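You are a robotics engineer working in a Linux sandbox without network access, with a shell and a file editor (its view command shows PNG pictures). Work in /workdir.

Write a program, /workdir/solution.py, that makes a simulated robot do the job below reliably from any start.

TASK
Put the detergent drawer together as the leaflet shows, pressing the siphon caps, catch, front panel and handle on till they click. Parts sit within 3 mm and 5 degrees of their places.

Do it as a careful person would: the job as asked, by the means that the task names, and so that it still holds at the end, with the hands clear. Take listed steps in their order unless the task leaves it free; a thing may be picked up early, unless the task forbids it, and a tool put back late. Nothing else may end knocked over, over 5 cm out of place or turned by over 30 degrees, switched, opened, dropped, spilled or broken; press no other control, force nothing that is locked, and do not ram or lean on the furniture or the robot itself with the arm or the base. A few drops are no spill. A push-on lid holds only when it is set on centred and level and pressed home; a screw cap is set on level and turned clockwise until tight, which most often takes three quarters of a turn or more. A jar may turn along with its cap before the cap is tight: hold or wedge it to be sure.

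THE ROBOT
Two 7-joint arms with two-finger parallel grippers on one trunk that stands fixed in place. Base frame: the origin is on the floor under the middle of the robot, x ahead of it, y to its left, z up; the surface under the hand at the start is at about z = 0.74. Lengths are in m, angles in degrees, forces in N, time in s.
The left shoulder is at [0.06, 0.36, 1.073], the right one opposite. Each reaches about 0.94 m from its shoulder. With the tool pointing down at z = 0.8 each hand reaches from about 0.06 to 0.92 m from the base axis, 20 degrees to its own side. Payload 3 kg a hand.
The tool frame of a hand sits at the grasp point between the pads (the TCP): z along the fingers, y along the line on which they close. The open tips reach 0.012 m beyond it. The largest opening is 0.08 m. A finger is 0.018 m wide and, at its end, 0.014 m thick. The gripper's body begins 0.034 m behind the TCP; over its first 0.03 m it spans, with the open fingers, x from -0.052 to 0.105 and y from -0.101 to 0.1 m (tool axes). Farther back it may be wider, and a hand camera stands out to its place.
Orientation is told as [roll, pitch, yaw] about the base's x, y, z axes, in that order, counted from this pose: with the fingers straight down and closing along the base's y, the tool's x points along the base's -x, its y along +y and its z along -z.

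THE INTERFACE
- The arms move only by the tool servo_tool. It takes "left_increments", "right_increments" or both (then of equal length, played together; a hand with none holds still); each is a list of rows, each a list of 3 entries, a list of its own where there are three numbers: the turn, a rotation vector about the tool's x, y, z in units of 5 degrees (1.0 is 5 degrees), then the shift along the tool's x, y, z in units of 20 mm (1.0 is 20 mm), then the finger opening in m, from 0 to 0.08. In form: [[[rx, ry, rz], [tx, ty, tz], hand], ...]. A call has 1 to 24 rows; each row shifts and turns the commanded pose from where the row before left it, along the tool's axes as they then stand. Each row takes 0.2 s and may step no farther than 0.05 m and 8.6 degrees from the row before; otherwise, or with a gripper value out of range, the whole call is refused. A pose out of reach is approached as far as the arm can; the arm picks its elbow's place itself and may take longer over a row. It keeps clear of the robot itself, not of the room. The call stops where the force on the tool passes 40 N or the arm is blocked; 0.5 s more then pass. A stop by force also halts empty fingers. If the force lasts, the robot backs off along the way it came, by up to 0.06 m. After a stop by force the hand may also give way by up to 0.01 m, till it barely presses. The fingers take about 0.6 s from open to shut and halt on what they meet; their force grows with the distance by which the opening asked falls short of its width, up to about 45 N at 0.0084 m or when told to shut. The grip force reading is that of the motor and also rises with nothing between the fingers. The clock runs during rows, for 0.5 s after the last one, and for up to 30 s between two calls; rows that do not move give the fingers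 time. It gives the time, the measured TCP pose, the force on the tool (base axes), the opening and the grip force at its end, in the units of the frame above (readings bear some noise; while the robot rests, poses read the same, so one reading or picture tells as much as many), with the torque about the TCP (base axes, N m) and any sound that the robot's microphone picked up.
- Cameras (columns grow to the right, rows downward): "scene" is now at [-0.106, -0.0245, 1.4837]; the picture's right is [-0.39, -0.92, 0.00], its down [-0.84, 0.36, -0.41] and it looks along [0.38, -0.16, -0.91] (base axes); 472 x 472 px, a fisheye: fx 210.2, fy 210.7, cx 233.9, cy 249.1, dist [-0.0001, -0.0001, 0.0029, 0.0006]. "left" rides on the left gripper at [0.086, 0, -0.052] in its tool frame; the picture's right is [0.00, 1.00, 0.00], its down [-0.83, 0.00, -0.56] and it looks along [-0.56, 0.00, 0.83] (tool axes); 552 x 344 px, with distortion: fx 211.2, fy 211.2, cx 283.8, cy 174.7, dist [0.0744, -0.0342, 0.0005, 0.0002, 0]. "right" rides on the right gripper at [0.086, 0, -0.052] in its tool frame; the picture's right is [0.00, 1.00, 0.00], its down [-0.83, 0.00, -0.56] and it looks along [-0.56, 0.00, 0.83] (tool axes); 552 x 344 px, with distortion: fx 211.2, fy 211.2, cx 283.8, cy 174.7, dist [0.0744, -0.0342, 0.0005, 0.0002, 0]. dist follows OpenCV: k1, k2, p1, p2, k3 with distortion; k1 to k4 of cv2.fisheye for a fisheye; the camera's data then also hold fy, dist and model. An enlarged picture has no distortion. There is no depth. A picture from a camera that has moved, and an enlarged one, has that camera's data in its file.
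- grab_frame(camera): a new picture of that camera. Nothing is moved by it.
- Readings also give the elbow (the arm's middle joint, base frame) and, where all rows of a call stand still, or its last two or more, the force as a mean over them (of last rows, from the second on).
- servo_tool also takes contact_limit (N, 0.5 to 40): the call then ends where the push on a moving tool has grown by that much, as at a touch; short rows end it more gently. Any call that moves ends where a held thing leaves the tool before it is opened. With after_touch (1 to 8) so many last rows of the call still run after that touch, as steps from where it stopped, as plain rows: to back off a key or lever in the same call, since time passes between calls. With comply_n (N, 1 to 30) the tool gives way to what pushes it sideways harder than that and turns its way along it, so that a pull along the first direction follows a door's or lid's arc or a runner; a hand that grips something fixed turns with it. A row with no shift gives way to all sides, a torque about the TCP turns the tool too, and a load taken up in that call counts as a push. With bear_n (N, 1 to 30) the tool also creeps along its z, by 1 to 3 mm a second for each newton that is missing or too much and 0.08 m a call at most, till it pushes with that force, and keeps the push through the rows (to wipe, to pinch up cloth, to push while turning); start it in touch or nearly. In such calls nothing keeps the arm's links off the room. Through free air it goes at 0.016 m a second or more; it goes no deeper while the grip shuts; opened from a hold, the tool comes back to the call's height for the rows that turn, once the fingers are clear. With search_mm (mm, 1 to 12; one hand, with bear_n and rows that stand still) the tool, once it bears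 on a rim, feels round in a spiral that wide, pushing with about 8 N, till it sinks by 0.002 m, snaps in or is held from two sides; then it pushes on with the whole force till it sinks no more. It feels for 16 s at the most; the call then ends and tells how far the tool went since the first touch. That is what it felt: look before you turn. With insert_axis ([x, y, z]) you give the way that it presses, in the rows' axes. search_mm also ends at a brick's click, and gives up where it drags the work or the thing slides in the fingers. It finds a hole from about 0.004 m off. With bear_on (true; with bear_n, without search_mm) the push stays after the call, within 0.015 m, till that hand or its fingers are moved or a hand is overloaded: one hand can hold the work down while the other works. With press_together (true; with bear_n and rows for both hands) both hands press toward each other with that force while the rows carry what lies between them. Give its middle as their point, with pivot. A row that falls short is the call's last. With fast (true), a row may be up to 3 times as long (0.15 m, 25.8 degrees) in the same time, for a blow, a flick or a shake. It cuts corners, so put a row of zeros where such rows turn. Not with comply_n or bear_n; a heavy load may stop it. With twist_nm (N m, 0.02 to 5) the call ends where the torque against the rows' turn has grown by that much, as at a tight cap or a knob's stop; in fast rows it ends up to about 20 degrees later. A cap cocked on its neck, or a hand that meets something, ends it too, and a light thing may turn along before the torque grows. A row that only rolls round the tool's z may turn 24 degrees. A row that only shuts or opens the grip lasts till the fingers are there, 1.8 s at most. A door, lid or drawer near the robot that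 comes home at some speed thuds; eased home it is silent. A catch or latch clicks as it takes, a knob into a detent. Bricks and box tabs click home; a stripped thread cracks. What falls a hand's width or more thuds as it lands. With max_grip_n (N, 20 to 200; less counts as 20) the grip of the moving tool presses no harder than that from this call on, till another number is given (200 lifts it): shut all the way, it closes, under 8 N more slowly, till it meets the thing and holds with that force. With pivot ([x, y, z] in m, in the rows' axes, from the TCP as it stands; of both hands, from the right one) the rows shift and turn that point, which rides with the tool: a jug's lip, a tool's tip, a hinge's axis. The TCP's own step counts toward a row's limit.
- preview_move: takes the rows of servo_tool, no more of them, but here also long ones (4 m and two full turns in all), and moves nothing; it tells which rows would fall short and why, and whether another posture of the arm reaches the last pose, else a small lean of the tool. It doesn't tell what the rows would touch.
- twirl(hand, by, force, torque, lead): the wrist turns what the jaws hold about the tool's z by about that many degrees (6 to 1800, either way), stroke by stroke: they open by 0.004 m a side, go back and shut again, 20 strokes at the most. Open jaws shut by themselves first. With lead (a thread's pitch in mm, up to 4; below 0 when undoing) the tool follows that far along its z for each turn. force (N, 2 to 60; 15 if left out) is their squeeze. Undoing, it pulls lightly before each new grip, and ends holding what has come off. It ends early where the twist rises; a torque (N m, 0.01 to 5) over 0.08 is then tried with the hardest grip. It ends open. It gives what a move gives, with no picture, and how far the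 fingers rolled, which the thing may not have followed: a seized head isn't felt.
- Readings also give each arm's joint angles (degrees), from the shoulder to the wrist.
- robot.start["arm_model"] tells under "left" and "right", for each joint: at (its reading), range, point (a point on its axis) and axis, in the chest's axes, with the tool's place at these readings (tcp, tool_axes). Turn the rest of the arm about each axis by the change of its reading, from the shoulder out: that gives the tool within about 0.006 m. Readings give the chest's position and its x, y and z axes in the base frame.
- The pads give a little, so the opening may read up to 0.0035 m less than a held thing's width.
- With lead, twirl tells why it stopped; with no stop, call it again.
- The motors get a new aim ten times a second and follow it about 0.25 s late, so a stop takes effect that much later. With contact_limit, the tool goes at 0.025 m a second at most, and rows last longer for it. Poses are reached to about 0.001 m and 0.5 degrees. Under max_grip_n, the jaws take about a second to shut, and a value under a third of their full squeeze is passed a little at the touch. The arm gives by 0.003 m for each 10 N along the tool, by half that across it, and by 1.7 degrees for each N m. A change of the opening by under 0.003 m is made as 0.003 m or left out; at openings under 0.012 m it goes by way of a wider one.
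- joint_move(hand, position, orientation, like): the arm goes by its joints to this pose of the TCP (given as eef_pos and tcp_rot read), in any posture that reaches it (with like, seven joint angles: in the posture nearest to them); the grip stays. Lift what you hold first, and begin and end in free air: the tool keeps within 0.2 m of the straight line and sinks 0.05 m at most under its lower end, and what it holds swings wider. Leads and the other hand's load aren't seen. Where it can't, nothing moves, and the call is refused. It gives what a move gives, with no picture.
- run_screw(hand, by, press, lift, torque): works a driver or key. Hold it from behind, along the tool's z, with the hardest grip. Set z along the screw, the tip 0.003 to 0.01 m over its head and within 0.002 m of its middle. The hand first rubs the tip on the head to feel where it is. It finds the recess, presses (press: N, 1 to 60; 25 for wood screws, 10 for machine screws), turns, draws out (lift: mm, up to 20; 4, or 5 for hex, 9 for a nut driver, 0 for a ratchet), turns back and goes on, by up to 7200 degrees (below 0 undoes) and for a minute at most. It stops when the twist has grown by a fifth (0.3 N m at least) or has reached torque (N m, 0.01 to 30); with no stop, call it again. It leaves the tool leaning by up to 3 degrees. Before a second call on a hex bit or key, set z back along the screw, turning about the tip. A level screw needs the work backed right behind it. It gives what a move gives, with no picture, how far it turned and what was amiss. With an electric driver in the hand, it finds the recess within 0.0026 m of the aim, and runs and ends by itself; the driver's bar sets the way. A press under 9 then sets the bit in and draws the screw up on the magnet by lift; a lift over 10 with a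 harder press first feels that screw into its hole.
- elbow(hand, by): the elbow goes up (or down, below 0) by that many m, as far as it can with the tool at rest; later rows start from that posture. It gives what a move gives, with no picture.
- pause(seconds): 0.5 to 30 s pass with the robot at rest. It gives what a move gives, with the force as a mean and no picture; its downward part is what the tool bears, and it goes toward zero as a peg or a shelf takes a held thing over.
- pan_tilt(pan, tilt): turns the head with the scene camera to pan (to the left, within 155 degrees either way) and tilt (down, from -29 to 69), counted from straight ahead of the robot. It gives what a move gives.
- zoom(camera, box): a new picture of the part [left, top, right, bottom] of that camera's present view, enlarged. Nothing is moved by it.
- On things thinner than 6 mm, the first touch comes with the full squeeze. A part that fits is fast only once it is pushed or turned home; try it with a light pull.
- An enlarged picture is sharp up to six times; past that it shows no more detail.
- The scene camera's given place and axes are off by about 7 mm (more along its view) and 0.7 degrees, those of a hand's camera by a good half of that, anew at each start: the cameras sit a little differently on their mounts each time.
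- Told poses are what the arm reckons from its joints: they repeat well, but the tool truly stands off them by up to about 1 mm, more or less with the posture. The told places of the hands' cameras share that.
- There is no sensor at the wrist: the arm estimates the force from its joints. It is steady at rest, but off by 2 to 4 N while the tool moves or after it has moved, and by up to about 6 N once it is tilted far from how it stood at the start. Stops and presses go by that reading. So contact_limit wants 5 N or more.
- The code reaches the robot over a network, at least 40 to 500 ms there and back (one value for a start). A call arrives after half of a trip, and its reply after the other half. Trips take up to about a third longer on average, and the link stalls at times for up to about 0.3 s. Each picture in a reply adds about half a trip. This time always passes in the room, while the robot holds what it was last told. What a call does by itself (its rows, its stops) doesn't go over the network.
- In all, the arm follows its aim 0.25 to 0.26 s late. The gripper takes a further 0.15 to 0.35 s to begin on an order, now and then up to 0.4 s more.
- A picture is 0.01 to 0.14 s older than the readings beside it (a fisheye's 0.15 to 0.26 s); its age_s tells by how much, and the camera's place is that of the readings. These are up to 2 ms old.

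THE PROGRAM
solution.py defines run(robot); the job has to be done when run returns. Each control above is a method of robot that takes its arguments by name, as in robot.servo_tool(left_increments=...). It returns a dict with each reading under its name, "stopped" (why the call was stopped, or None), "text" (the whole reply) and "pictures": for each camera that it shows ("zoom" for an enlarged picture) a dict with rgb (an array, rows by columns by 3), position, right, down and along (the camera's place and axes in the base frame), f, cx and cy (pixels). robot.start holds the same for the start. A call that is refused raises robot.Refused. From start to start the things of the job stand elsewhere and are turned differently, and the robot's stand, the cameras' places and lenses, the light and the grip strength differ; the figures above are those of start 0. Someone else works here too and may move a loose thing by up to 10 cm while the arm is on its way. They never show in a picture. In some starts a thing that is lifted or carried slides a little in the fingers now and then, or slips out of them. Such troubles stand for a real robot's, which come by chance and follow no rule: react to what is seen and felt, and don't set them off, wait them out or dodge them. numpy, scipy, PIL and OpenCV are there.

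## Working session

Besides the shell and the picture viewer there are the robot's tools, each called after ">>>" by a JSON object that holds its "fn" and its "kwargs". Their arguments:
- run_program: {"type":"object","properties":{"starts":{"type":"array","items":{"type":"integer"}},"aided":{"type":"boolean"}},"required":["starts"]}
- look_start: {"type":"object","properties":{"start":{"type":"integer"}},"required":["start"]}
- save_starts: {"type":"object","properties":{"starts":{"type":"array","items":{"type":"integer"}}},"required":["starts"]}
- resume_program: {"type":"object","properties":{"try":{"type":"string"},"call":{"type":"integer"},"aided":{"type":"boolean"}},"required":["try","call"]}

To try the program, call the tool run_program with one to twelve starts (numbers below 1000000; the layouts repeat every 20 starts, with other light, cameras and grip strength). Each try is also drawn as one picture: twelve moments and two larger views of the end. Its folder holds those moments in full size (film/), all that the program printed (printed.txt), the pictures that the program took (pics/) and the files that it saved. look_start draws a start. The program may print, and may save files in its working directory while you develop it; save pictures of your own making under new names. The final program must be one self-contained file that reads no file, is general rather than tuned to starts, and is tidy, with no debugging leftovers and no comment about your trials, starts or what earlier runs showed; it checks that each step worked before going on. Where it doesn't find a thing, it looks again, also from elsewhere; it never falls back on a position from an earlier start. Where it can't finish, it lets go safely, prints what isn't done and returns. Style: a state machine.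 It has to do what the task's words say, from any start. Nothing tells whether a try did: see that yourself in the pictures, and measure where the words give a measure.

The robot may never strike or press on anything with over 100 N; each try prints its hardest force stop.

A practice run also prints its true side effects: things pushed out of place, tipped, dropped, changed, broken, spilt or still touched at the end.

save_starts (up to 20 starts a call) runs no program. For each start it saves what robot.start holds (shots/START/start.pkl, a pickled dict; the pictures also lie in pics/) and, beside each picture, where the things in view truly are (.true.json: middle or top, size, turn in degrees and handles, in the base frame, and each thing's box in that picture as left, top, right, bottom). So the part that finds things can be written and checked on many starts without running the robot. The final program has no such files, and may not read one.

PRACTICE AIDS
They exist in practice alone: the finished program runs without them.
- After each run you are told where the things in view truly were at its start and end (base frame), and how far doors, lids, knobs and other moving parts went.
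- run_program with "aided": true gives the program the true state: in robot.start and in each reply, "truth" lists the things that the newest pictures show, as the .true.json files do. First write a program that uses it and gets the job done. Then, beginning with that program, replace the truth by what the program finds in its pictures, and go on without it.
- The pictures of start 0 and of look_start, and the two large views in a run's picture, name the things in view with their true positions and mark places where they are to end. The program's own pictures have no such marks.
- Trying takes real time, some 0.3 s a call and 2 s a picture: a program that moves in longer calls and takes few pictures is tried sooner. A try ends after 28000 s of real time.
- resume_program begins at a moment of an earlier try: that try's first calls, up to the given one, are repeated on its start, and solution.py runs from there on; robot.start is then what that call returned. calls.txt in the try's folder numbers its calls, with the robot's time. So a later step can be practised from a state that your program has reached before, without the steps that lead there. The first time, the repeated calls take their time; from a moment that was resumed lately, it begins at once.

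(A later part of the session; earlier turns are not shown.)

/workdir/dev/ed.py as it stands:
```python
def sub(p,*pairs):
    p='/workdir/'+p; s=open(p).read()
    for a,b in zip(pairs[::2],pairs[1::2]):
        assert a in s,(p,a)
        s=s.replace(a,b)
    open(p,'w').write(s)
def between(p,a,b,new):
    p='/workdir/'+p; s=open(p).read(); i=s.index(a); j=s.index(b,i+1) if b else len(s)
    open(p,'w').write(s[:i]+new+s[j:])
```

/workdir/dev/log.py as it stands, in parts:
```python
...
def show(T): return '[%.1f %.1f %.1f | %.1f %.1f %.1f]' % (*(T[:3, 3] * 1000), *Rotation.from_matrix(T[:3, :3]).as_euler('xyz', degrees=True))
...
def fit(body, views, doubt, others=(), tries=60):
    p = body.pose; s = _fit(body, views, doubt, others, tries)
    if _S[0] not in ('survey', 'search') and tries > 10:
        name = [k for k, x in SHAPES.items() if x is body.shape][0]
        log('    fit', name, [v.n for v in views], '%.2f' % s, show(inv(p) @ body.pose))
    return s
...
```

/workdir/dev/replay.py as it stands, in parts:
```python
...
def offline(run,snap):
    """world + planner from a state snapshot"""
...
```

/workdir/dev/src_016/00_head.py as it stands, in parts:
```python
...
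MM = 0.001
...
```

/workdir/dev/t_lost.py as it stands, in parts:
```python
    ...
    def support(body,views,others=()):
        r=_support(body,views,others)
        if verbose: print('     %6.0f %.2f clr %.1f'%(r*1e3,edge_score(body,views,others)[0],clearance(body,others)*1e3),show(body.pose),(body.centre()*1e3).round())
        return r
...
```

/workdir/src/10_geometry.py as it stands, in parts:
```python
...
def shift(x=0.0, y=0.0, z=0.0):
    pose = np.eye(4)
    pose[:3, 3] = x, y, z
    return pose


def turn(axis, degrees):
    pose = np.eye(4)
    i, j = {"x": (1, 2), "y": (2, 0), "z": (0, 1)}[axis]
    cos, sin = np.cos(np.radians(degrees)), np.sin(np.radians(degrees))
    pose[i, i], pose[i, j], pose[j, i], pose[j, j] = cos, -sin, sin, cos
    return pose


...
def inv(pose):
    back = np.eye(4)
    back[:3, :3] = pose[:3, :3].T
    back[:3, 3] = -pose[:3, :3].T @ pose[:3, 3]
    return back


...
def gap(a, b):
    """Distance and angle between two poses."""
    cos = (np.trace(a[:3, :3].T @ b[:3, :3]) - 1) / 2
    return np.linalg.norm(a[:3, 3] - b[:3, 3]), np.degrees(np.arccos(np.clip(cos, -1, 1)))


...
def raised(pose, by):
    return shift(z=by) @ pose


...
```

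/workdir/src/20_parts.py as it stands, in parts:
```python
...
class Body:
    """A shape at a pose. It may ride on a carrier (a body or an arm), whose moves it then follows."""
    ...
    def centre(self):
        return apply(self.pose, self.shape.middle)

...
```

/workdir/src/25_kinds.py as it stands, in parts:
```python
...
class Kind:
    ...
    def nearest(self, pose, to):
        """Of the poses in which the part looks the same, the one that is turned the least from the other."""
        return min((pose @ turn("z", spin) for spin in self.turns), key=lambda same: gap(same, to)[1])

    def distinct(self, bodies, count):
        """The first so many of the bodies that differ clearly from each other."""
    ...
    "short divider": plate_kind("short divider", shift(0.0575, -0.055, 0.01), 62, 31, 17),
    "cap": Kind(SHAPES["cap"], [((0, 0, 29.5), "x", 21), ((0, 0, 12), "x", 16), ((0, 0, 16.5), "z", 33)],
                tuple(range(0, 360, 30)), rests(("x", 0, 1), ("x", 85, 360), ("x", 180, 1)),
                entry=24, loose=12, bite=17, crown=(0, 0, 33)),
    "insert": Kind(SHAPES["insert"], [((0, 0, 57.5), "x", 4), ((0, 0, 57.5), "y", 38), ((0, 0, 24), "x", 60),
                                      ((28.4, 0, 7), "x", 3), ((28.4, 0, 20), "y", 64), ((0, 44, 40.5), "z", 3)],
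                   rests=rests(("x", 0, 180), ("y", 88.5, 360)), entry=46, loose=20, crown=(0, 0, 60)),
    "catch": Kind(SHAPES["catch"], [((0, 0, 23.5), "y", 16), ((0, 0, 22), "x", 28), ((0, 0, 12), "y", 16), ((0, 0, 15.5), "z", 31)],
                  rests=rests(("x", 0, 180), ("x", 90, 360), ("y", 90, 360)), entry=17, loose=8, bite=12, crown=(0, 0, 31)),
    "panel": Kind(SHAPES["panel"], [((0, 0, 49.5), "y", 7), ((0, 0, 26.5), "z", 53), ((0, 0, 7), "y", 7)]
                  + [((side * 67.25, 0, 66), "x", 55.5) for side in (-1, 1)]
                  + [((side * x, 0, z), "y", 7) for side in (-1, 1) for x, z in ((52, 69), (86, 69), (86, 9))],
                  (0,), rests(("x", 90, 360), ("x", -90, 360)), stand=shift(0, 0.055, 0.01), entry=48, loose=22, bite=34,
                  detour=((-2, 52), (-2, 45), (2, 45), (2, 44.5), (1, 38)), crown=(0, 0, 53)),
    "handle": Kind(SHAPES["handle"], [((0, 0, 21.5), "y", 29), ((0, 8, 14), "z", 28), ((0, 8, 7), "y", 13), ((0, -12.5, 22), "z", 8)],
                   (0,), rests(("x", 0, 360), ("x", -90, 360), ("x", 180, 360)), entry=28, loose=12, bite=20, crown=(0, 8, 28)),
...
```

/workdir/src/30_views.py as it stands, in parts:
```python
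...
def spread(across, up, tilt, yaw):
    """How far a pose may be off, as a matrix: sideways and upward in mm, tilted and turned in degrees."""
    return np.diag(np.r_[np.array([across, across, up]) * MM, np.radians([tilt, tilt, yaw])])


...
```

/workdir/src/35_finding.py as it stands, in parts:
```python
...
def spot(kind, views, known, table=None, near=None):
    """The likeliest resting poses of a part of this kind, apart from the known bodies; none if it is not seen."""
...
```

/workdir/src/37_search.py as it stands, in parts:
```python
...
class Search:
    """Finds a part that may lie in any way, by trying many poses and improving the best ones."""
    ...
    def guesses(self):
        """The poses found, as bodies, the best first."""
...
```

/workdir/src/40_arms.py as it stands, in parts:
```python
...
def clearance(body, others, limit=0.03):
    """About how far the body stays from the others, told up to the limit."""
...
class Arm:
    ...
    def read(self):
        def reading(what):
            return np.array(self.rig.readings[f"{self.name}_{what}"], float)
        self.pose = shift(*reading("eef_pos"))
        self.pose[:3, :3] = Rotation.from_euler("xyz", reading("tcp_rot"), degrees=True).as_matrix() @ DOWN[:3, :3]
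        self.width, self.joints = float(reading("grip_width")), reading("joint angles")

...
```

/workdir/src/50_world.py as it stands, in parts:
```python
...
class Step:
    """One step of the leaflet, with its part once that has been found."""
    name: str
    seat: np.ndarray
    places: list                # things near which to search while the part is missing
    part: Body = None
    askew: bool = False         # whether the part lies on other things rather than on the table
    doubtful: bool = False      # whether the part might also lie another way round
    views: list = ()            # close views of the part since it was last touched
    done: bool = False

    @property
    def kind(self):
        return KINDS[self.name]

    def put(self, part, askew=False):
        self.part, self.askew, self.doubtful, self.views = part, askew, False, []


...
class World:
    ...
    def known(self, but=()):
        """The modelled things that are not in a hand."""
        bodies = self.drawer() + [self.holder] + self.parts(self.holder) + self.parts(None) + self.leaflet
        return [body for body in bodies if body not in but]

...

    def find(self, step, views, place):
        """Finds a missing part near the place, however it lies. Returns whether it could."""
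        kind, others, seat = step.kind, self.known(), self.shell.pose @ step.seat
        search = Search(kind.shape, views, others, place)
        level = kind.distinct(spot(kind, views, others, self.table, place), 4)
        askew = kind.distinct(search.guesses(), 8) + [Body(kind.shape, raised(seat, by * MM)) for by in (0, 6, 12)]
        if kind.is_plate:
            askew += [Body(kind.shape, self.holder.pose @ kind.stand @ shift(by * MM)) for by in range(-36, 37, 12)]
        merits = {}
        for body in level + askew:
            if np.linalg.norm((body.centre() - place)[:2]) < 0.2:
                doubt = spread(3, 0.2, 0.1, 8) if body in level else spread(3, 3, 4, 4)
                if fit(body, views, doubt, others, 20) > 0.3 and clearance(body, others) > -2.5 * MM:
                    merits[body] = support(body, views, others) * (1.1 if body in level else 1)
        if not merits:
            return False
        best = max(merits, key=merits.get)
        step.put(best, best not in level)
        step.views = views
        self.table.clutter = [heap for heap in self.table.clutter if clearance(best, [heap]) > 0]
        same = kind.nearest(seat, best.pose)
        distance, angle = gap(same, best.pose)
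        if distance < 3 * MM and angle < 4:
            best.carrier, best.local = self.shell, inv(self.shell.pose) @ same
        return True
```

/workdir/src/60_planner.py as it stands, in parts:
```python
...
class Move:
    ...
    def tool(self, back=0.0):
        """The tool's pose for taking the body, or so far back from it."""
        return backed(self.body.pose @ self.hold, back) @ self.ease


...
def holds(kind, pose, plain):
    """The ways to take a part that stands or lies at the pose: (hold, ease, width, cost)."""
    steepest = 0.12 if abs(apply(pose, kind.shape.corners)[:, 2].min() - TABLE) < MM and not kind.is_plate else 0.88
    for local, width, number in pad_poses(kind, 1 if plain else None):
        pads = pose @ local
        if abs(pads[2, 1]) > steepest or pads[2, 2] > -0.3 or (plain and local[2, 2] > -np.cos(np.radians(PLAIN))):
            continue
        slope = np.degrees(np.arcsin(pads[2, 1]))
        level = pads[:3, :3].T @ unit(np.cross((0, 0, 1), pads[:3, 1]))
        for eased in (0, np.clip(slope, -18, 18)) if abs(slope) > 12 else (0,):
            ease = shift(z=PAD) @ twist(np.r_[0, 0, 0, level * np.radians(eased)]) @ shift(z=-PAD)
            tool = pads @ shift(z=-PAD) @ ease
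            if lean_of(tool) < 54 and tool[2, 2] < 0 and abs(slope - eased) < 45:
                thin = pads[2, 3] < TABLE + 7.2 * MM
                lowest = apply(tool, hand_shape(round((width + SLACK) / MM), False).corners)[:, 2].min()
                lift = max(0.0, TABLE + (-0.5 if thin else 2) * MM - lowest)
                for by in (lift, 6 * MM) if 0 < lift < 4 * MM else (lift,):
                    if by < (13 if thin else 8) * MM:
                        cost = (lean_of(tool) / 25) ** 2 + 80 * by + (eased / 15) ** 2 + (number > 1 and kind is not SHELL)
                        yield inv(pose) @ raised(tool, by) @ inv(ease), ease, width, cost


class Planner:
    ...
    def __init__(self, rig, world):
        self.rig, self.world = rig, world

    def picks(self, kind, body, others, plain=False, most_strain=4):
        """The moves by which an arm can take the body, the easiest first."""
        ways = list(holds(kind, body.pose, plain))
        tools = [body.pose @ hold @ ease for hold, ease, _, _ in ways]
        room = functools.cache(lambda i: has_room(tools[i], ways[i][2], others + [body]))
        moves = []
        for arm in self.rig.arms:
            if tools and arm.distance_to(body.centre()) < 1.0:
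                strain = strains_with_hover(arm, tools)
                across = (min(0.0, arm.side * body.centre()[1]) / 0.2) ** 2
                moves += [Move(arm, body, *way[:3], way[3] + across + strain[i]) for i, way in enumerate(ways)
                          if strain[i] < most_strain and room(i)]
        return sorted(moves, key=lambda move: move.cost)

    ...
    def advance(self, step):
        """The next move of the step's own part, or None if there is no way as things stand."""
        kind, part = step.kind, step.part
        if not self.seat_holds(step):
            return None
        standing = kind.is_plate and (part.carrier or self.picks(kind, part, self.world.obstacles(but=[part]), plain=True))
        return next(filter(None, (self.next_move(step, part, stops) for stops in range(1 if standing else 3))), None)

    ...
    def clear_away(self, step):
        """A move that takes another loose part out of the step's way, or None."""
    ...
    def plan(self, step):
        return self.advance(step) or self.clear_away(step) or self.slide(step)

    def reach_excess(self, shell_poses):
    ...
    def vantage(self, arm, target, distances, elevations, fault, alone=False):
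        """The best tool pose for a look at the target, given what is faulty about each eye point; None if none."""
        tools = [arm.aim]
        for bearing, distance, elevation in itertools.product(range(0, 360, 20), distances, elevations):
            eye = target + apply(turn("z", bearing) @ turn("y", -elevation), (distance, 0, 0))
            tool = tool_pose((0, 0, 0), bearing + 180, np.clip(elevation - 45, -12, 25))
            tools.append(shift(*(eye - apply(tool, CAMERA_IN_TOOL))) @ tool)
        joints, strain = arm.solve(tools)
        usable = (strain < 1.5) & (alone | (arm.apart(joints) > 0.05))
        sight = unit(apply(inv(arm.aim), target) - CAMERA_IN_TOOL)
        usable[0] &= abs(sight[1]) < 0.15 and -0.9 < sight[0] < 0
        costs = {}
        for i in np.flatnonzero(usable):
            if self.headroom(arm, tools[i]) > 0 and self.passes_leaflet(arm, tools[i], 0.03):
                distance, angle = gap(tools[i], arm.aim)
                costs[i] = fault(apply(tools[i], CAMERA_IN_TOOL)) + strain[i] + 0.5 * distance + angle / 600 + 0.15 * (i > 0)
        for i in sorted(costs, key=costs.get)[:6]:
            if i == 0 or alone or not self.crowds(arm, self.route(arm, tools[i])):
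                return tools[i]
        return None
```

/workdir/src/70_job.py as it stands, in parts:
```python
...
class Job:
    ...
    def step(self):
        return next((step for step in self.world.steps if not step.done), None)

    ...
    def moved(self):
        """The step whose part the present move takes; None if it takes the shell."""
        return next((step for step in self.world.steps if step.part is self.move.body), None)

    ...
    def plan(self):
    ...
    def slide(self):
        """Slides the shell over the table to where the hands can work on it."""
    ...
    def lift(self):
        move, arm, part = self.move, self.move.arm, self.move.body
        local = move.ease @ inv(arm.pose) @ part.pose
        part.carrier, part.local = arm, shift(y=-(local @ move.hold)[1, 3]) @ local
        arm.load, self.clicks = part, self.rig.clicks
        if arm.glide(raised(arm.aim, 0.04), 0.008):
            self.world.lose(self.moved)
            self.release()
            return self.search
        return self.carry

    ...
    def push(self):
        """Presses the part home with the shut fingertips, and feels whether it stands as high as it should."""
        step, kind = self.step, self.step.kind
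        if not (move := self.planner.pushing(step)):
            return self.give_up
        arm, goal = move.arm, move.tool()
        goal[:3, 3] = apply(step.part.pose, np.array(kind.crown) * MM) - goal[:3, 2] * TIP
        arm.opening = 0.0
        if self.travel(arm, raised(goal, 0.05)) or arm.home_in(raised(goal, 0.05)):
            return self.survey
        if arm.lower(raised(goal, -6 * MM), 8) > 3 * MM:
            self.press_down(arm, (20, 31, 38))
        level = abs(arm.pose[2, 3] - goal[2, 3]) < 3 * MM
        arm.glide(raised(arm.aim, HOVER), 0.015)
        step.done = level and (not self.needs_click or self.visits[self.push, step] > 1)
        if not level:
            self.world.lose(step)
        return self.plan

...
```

View /tmp/o.png

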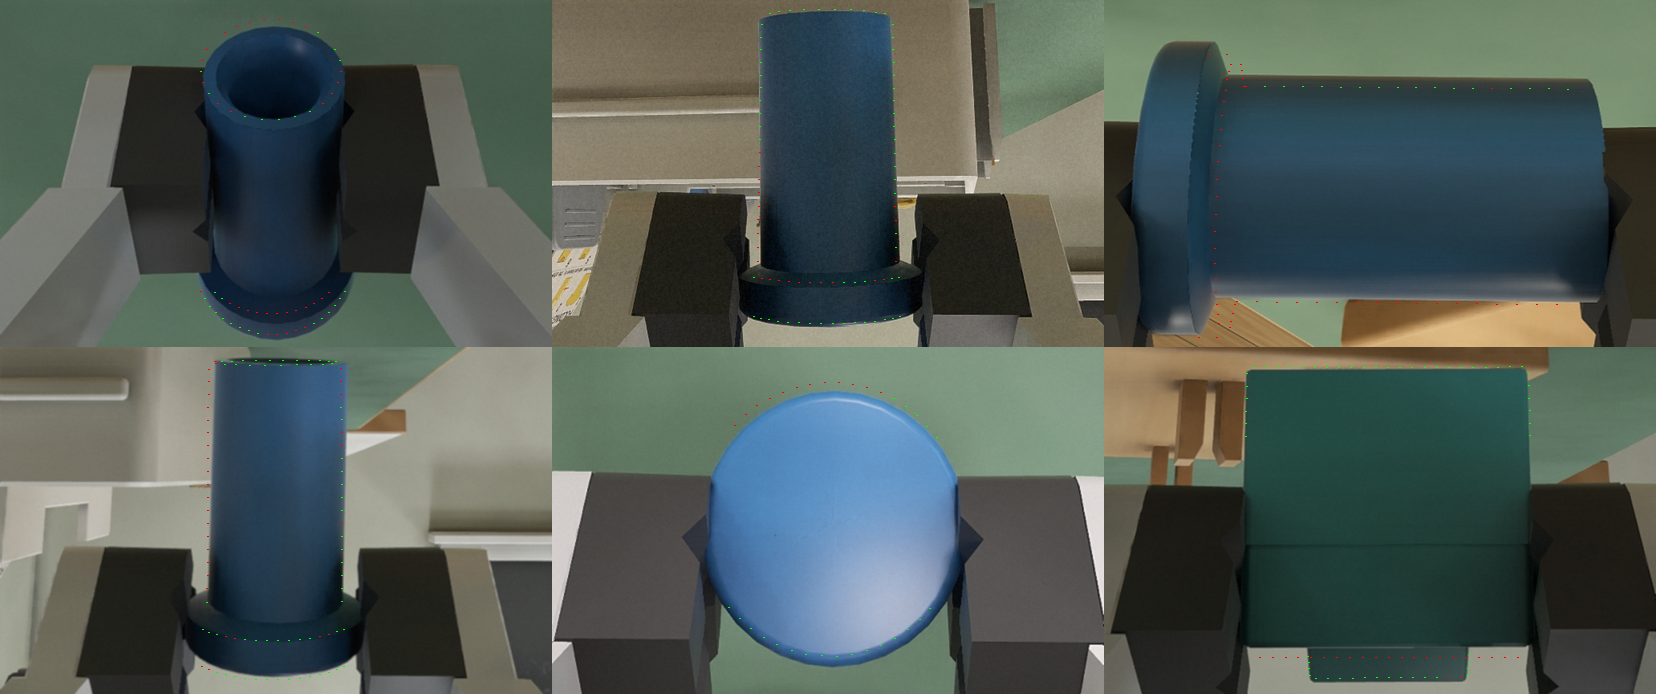

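```bash
cd /workdir && cat > /tmp/e.py <<'E'
exec(open('/workdir/dev/ed.py').read())
sub('src/25_kinds.py','[((0, 0, 29.5), "x", 21),','[((0, 0, 27.5), "x", 21),',
'[((0, 0, 57.5), "x", 4), ((0, 0, 57.5), "y", 38), ((0, 0, 24), "x", 60),','[((0, 0, 54.5), "x", 4), ((0, 0, 54.5), "y", 38), ((0, 0, 24), "x", 60), ((0, 30, 36), "x", 62),',
'[((0, 0, 23.5), "y", 16),','[((0, 0, 20), "y", 16),','[((0, 0, 49.5), "y", 7),','[((0, 0, 46.5), "y", 7),','entry=48, loose=22','entry=48, loose=28','[((0, 0, 21.5), "y", 29),','[((0, 0, 20), "y", 29),')
sub('src/60_planner.py','for by in (lift, 6 * MM) if 0 < lift < 4 * MM else (lift,):','for by in (lift, lift + 3 * MM) if number == 0 or (lift and not thin) else (lift,):',
'np.clip(elevation - 45, -12, 25)','np.clip(elevation - 54, -12, 25)',
'''        self.rig, self.world = rig, world
''','''        self.rig, self.world, self.most_strain = rig, world, 4
''','plain=False, most_strain=4):','plain=False, most_strain=None):','if strain[i] < most_strain and','if strain[i] < (most_strain or self.most_strain) and',
'''        return self.advance(step) or self.clear_away(step) or self.slide(step)
''','''        """The next move for the step, or None. The arms stretch toward their limits only where nothing else will do."""
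        for self.most_strain in (4, 16):
            if move := self.advance(step) or self.clear_away(step) or self.slide(step):
                return move
        return None
''')
sub('src/50_world.py','''    done: bool = False

''','''    pushes: int = 0             # how often the part has been pushed since it was last lifted
    done: bool = False

''')
between('src/50_world.py','    def find(self, step',None,'''    def depth_in_guides(self, step, pose):
        """The step's seat as the part at this pose would take it, and how far above that it is; None if it is off its guides."""
        local = inv(self.shell.pose) @ pose
        seat = step.kind.nearest(step.seat, local)
        *aside, above = (local - seat)[:3, 3]
        upright = gap(local, seat)[1] < (20 if step.name == "cap" else 4)
        return (seat, above) if upright and np.linalg.norm(aside) < 2.5 * MM and above > -3 * MM else None

    def find(self, step, views, place):
        """Finds a missing part near the place, however it lies. Returns whether it could."""
        kind, others, merits = step.kind, self.known(), {}
        level = kind.distinct(spot(kind, views, others, self.table, place), 4)

        def weigh(bodies):
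            for body in bodies:
                doubt = spread(3, 0.2, 0.1, 8) if body in level else spread(3, 3, 4, 4)
                if np.linalg.norm((body.centre() - place)[:2]) < 0.2 and fit(body, views, doubt, others, 20) > 0.3:
                    if clearance(body, others) > -2.5 * MM or self.depth_in_guides(step, body.pose):
                        merits[body] = support(body, views, others) * (1.1 if body in level else 1)
        weigh(level + kind.distinct(Search(kind.shape, views, others, place).guesses(), 8))
        weigh(Body(kind.shape, raised(self.shell.pose @ step.seat, by * MM)) for by in (0, 6, 12))
        if kind.is_plate:
            weigh(Body(kind.shape, self.holder.pose @ kind.stand @ shift(by * MM)) for by in range(-36, 37, 12))
        if not merits:
            return False
        about = max(merits, key=merits.get).pose @ shift(*kind.shape.middle)
        weigh(Body(kind.shape, about @ turn(axis, 180) @ shift(*-kind.shape.middle)) for axis in "xyz")
        best = max(merits, key=merits.get)
        step.put(best, best not in level)
        step.views = views
        self.table.clutter = [heap for heap in self.table.clutter if clearance(best, [heap]) > 0]
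        seat, above = self.depth_in_guides(step, best.pose) or (None, np.inf)
        if above < (kind.loose if step.pushes < 2 else 3) * MM:
            best.carrier, best.local = self.shell, seat
        return True
''')
sub('src/70_job.py','''        step.done = level and (not self.needs_click or self.visits[self.push, step] > 1)
        if not level:
''','''        step.pushes += 1
        step.done = level and (not self.needs_click or step.pushes > 1)
        if not step.done:
''','arm.load, self.clicks = part, self.rig.clicks','arm.load, self.clicks, self.moved.pushes = part, self.rig.clicks, 0')
E
python3 /tmp/e.py; python3 dev/t_lost.py 017 -v; (timeout 560 python3 dev/t_plan.py 0 1 2 3 4 5 6 7 8 9 > /tmp/tp1.txt 2>&1 &) ; timeout 560 python3 dev/t_plan.py 10 11 12 13 14 15 16 17 18 19 > /tmp/tp2.txt 2>&1; sleep 3; cat /tmp/tp1.txt /tmp/tp2.txt; cat > /tmp/a.py <<'E'
exec(open('/workdir/dev/replay.py').read())
w,P=offline('017_start77','s140_survey'); s=w.steps[5]; t=time.time(); m=P.plan(s); print(m and (m.arm.name,m.width,show(m.tool()),m.cost),time.time()-t)
E
python3 /tmp/a.py
```

```text
       1075 0.65 clr -3.5 [573.2 -186.8 744.3 | -0.08 -0.01 -24.66] [ 575. -183.  782.]
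        854 0.51 clr 0.8 [573.0 -186.9 744.3 | 0.27 0.01 155.34] [ 572. -190.  782.]
        478 0.42 clr 0.0 [548.0 -175.2 744.5 | -0.23 0.26 -24.80] [ 550. -172.  782.]
        269 0.33 clr -2.4 [566.7 -183.3 829.1 | -179.27 8.12 155.59] [ 573. -183.  791.]
        315 0.32 clr 0.7 [535.0 -169.7 745.0 | 0.67 -0.40 155.36] [ 534. -173.  783.]
        186 0.32 clr 0.2 [536.8 -169.7 819.9 | -179.61 0.13 155.29] [ 538. -167.  782.]
       1075 0.65 clr -3.5 [573.2 -186.7 744.3 | -0.08 -0.01 -24.66] [ 575. -183.  782.]
       1075 0.65 clr -3.5 [573.2 -186.8 744.3 | -0.08 -0.01 -24.66] [ 575. -183.  782.]
       1076 0.65 clr -3.5 [573.2 -186.8 744.3 | -0.09 -0.02 -24.66] [ 575. -183.  782.]
        854 0.51 clr 0.7 [573.1 -186.9 744.3 | 0.25 0.01 155.34] [ 572. -190.  782.]
0 017_start71 panel seat off [-0. -1. -1.] tilt 0 yaw -25 ([0.575, -0.183, 0.781], -25.0, 0) 6s
0 lon:L0>0 fla:L0>0 sho:L0>0 [L48>37 0.46,-0.03] cap:R0>0 cap:R0>0 ins:R0>0 cat:R8>8(1.7) pan:L0>0 han:R0>0 3s
1 lon:L0>0 fla:L0>0 sho:L0>0 cap:R0>0 cap:R0>0 ins:R0>0 cat:R0>0 pan:L0>0 han:R0>0 2s
2 lon:L0>0 fla:L0>0 sho:L0>0 [R5>5 0.48,0.03] [R40>40 0.52,-0.12] cap:R0>0 cap:R8>8 ins:L0>0 [R30>55 0.55,-0.18] cat:R0>0 pan:L0>0 han:R0>0 4s
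3 lon:L0>0 fla:L0>0 sho:R0>0 [R5>5 0.61,-0.49] [R48>37 0.61,-0.51] cap:R0>0 [R5>5 0.61,-0.49] [R48>37 0.61,-0.51] cap:R0>0 ins:R0>0 SLIDE(r -4,-2,0 1s) cat:R0>0 pan:L0>0 han:R8>8(1.6) 5s
4 lon:L0>0 fla:L0>0 sho:L0>0 [R33>52 0.61,-0.30] cap:R0>0 cap:R0>0 ins:R0>0 cat:R0>0 pan:L0>0 han:R0>0 2s
5 lon:R0>0 fla:L0>0 sho:R0>0 [R3>3 0.48,-0.56] [R48>37 0.49,-0.57] cap:R0>0 cap:R0>0 ins:R0>0 [L30>50 0.64,-0.06] cat:R0>0 pan:L0>0 han:R0>0 3s
6 lon:L0>0 fla:L0>0 sho:R0>0 CLEAR [R0>0 0.64,-0.33] [R5>5 0.54,-0.58] [R48>37 0.55,-0.57] cap:R0>0 cap:R0>0 ins:R0>0 [R45>35 0.61,-0.36] cat:R0>0 pan:L0>0 han:R0>0 6s
7 lon:L0>0 fla:L0>0 sho:L0>0 [L5>5 0.54,0.11] [L48>37 0.55,0.12] cap:L0>0 cap:R0>0 ins:R0>0 cat:R0>0 pan:L8>8 han:R0>0 4s
8 lon:R0>0 fla:R0>0(1.7) sho:R0>0 [R5>5 0.54,-0.55] [R40>40 0.55,-0.57] cap:R0>0 cap:R0>0 ins:R0>0 [R45>35 0.55,-0.06] cat:R0>0 pan:R8>8(1.5) han:R0>0 4s
9 lon:L0>0 fla:L0>0 sho:R0>0 [R48>37 0.61,-0.30] cap:R0>0 [R3>3 0.61,-0.31] [R48>37 0.61,-0.33] cap:R0>0 ins:R0>0 [R0>0 0.61,-0.40] [R30>55 0.61,-0.42] cat:R0>0 pan:L0>0 han:R0>0 4s
10 lon:L0>0 fla:L0>0 sho:L0>0 [R33>48 0.58,-0.21] cap:R0>0 cap:R0>0 ins:R0>0 cat:R0>0 pan:L0>0 han:R0>0 3s
11 lon:L8>8(1.7) SLIDE(r -10,-0,75 2s) fla:L0>0 sho:L0>0 cap:R0>0 cap:R0>0 ins:R0>0 cat:R0>0 SLIDE(r -0,-0,30 1s) pan:L0>0 han:R0>0 4s
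12 lon:L0>0 fla:L0>0 sho:L0>0 [R3>3 0.49,0.10] [L33>52 0.52,0.15] cap:L0>0 [L13>13 0.52,0.13] [L48>37 0.52,0.15] cap:L0>0 ins:R0>0 cat:R8>8 pan:L8>8 han:R8>8 6s
13 lon:L0>0 fla:L0>0(2.0) sho:L0>0 cap:R0>0 cap:R0>0 ins:L0>0 [R45>35 0.58,-0.48] cat:R0>0 pan:L0>0 han:R0>0 2s
14 SLIDE(r -10,12,-0 1s) lon:L0>0 fla:L0>0 sho:L0>0 [L5>5 0.63,0.52] [L33>43 0.64,0.51] cap:L0>0 cap:R0>0 ins:R0>0 cat:R15>15(3.0) pan:L8>8 han:R0>0 3s
15 lon:L0>0 fla:L0>0 sho:L0>0 cap:R0>0 cap:R0>0 ins:R0>0 cat:R0>0 pan:L0>0 han:R0>0 2s
16 lon:L0>0 fla:L0>0 sho:L0>0 [R5>5 0.54,-0.11] [R33>43 0.55,-0.12] cap:R0>0 cap:R8>8 ins:R8>8 cat:R0>0 pan:L15>15(3.8) [R0>0 0.58,-0.15] han:L15>15(4.1) 4s
17 lon:L0>0 fla:L0>0 sho:L0>0 cap:R0>0 cap:R0>0 SLIDE(r -6,4,0 2s) [L45>45 0.79,0.00] ins:R8>8 cat:R0>0 pan:L0>0 han:R0>0 4s
18 lon:L0>0 fla:L0>0 sho:L0>0 SLIDE(l -6,-0,0 90s) [R33>52 0.64,-0.30] cap:R0>0 cap:R0>0 ins:R15>15(3.6) [R0>0 0.61,-0.12] cat:L0>0 pan:L0>0 [R30>30 0.64,-0.15] han:R0>0 93s
19 lon:L0>0 fla:L0>0 sho:L0>0 cap:R0>0 [R48>37 0.58,-0.21] cap:R0>0 ins:R0>0 cat:R0>0 pan:L0>0 han:R0>0 2s
('left', 0.062, '[869.7 29.3 778.8 | -180.00 37.50 130.00]', np.float64(14.706027557426655)) 0.35506200790405273
```

```bash
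cd /workdir && ls && wc -l src/*
```

```text
dev
pics
runs
shots
solution.py
src
start0
    23 src/00_head.py
   159 src/10_geometry.py
   129 src/20_parts.py
    82 src/25_kinds.py
   298 src/30_views.py
   164 src/35_finding.py
   106 src/37_search.py
   254 src/40_arms.py
   165 src/50_world.py
   335 src/60_planner.py
   392 src/70_job.py
  2107 total
Panel needs the wall trick (jams on wall top at 48).
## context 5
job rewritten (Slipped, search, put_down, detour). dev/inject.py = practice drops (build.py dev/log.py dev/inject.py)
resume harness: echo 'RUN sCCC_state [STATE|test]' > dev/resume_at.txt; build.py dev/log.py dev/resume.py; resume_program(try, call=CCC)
```

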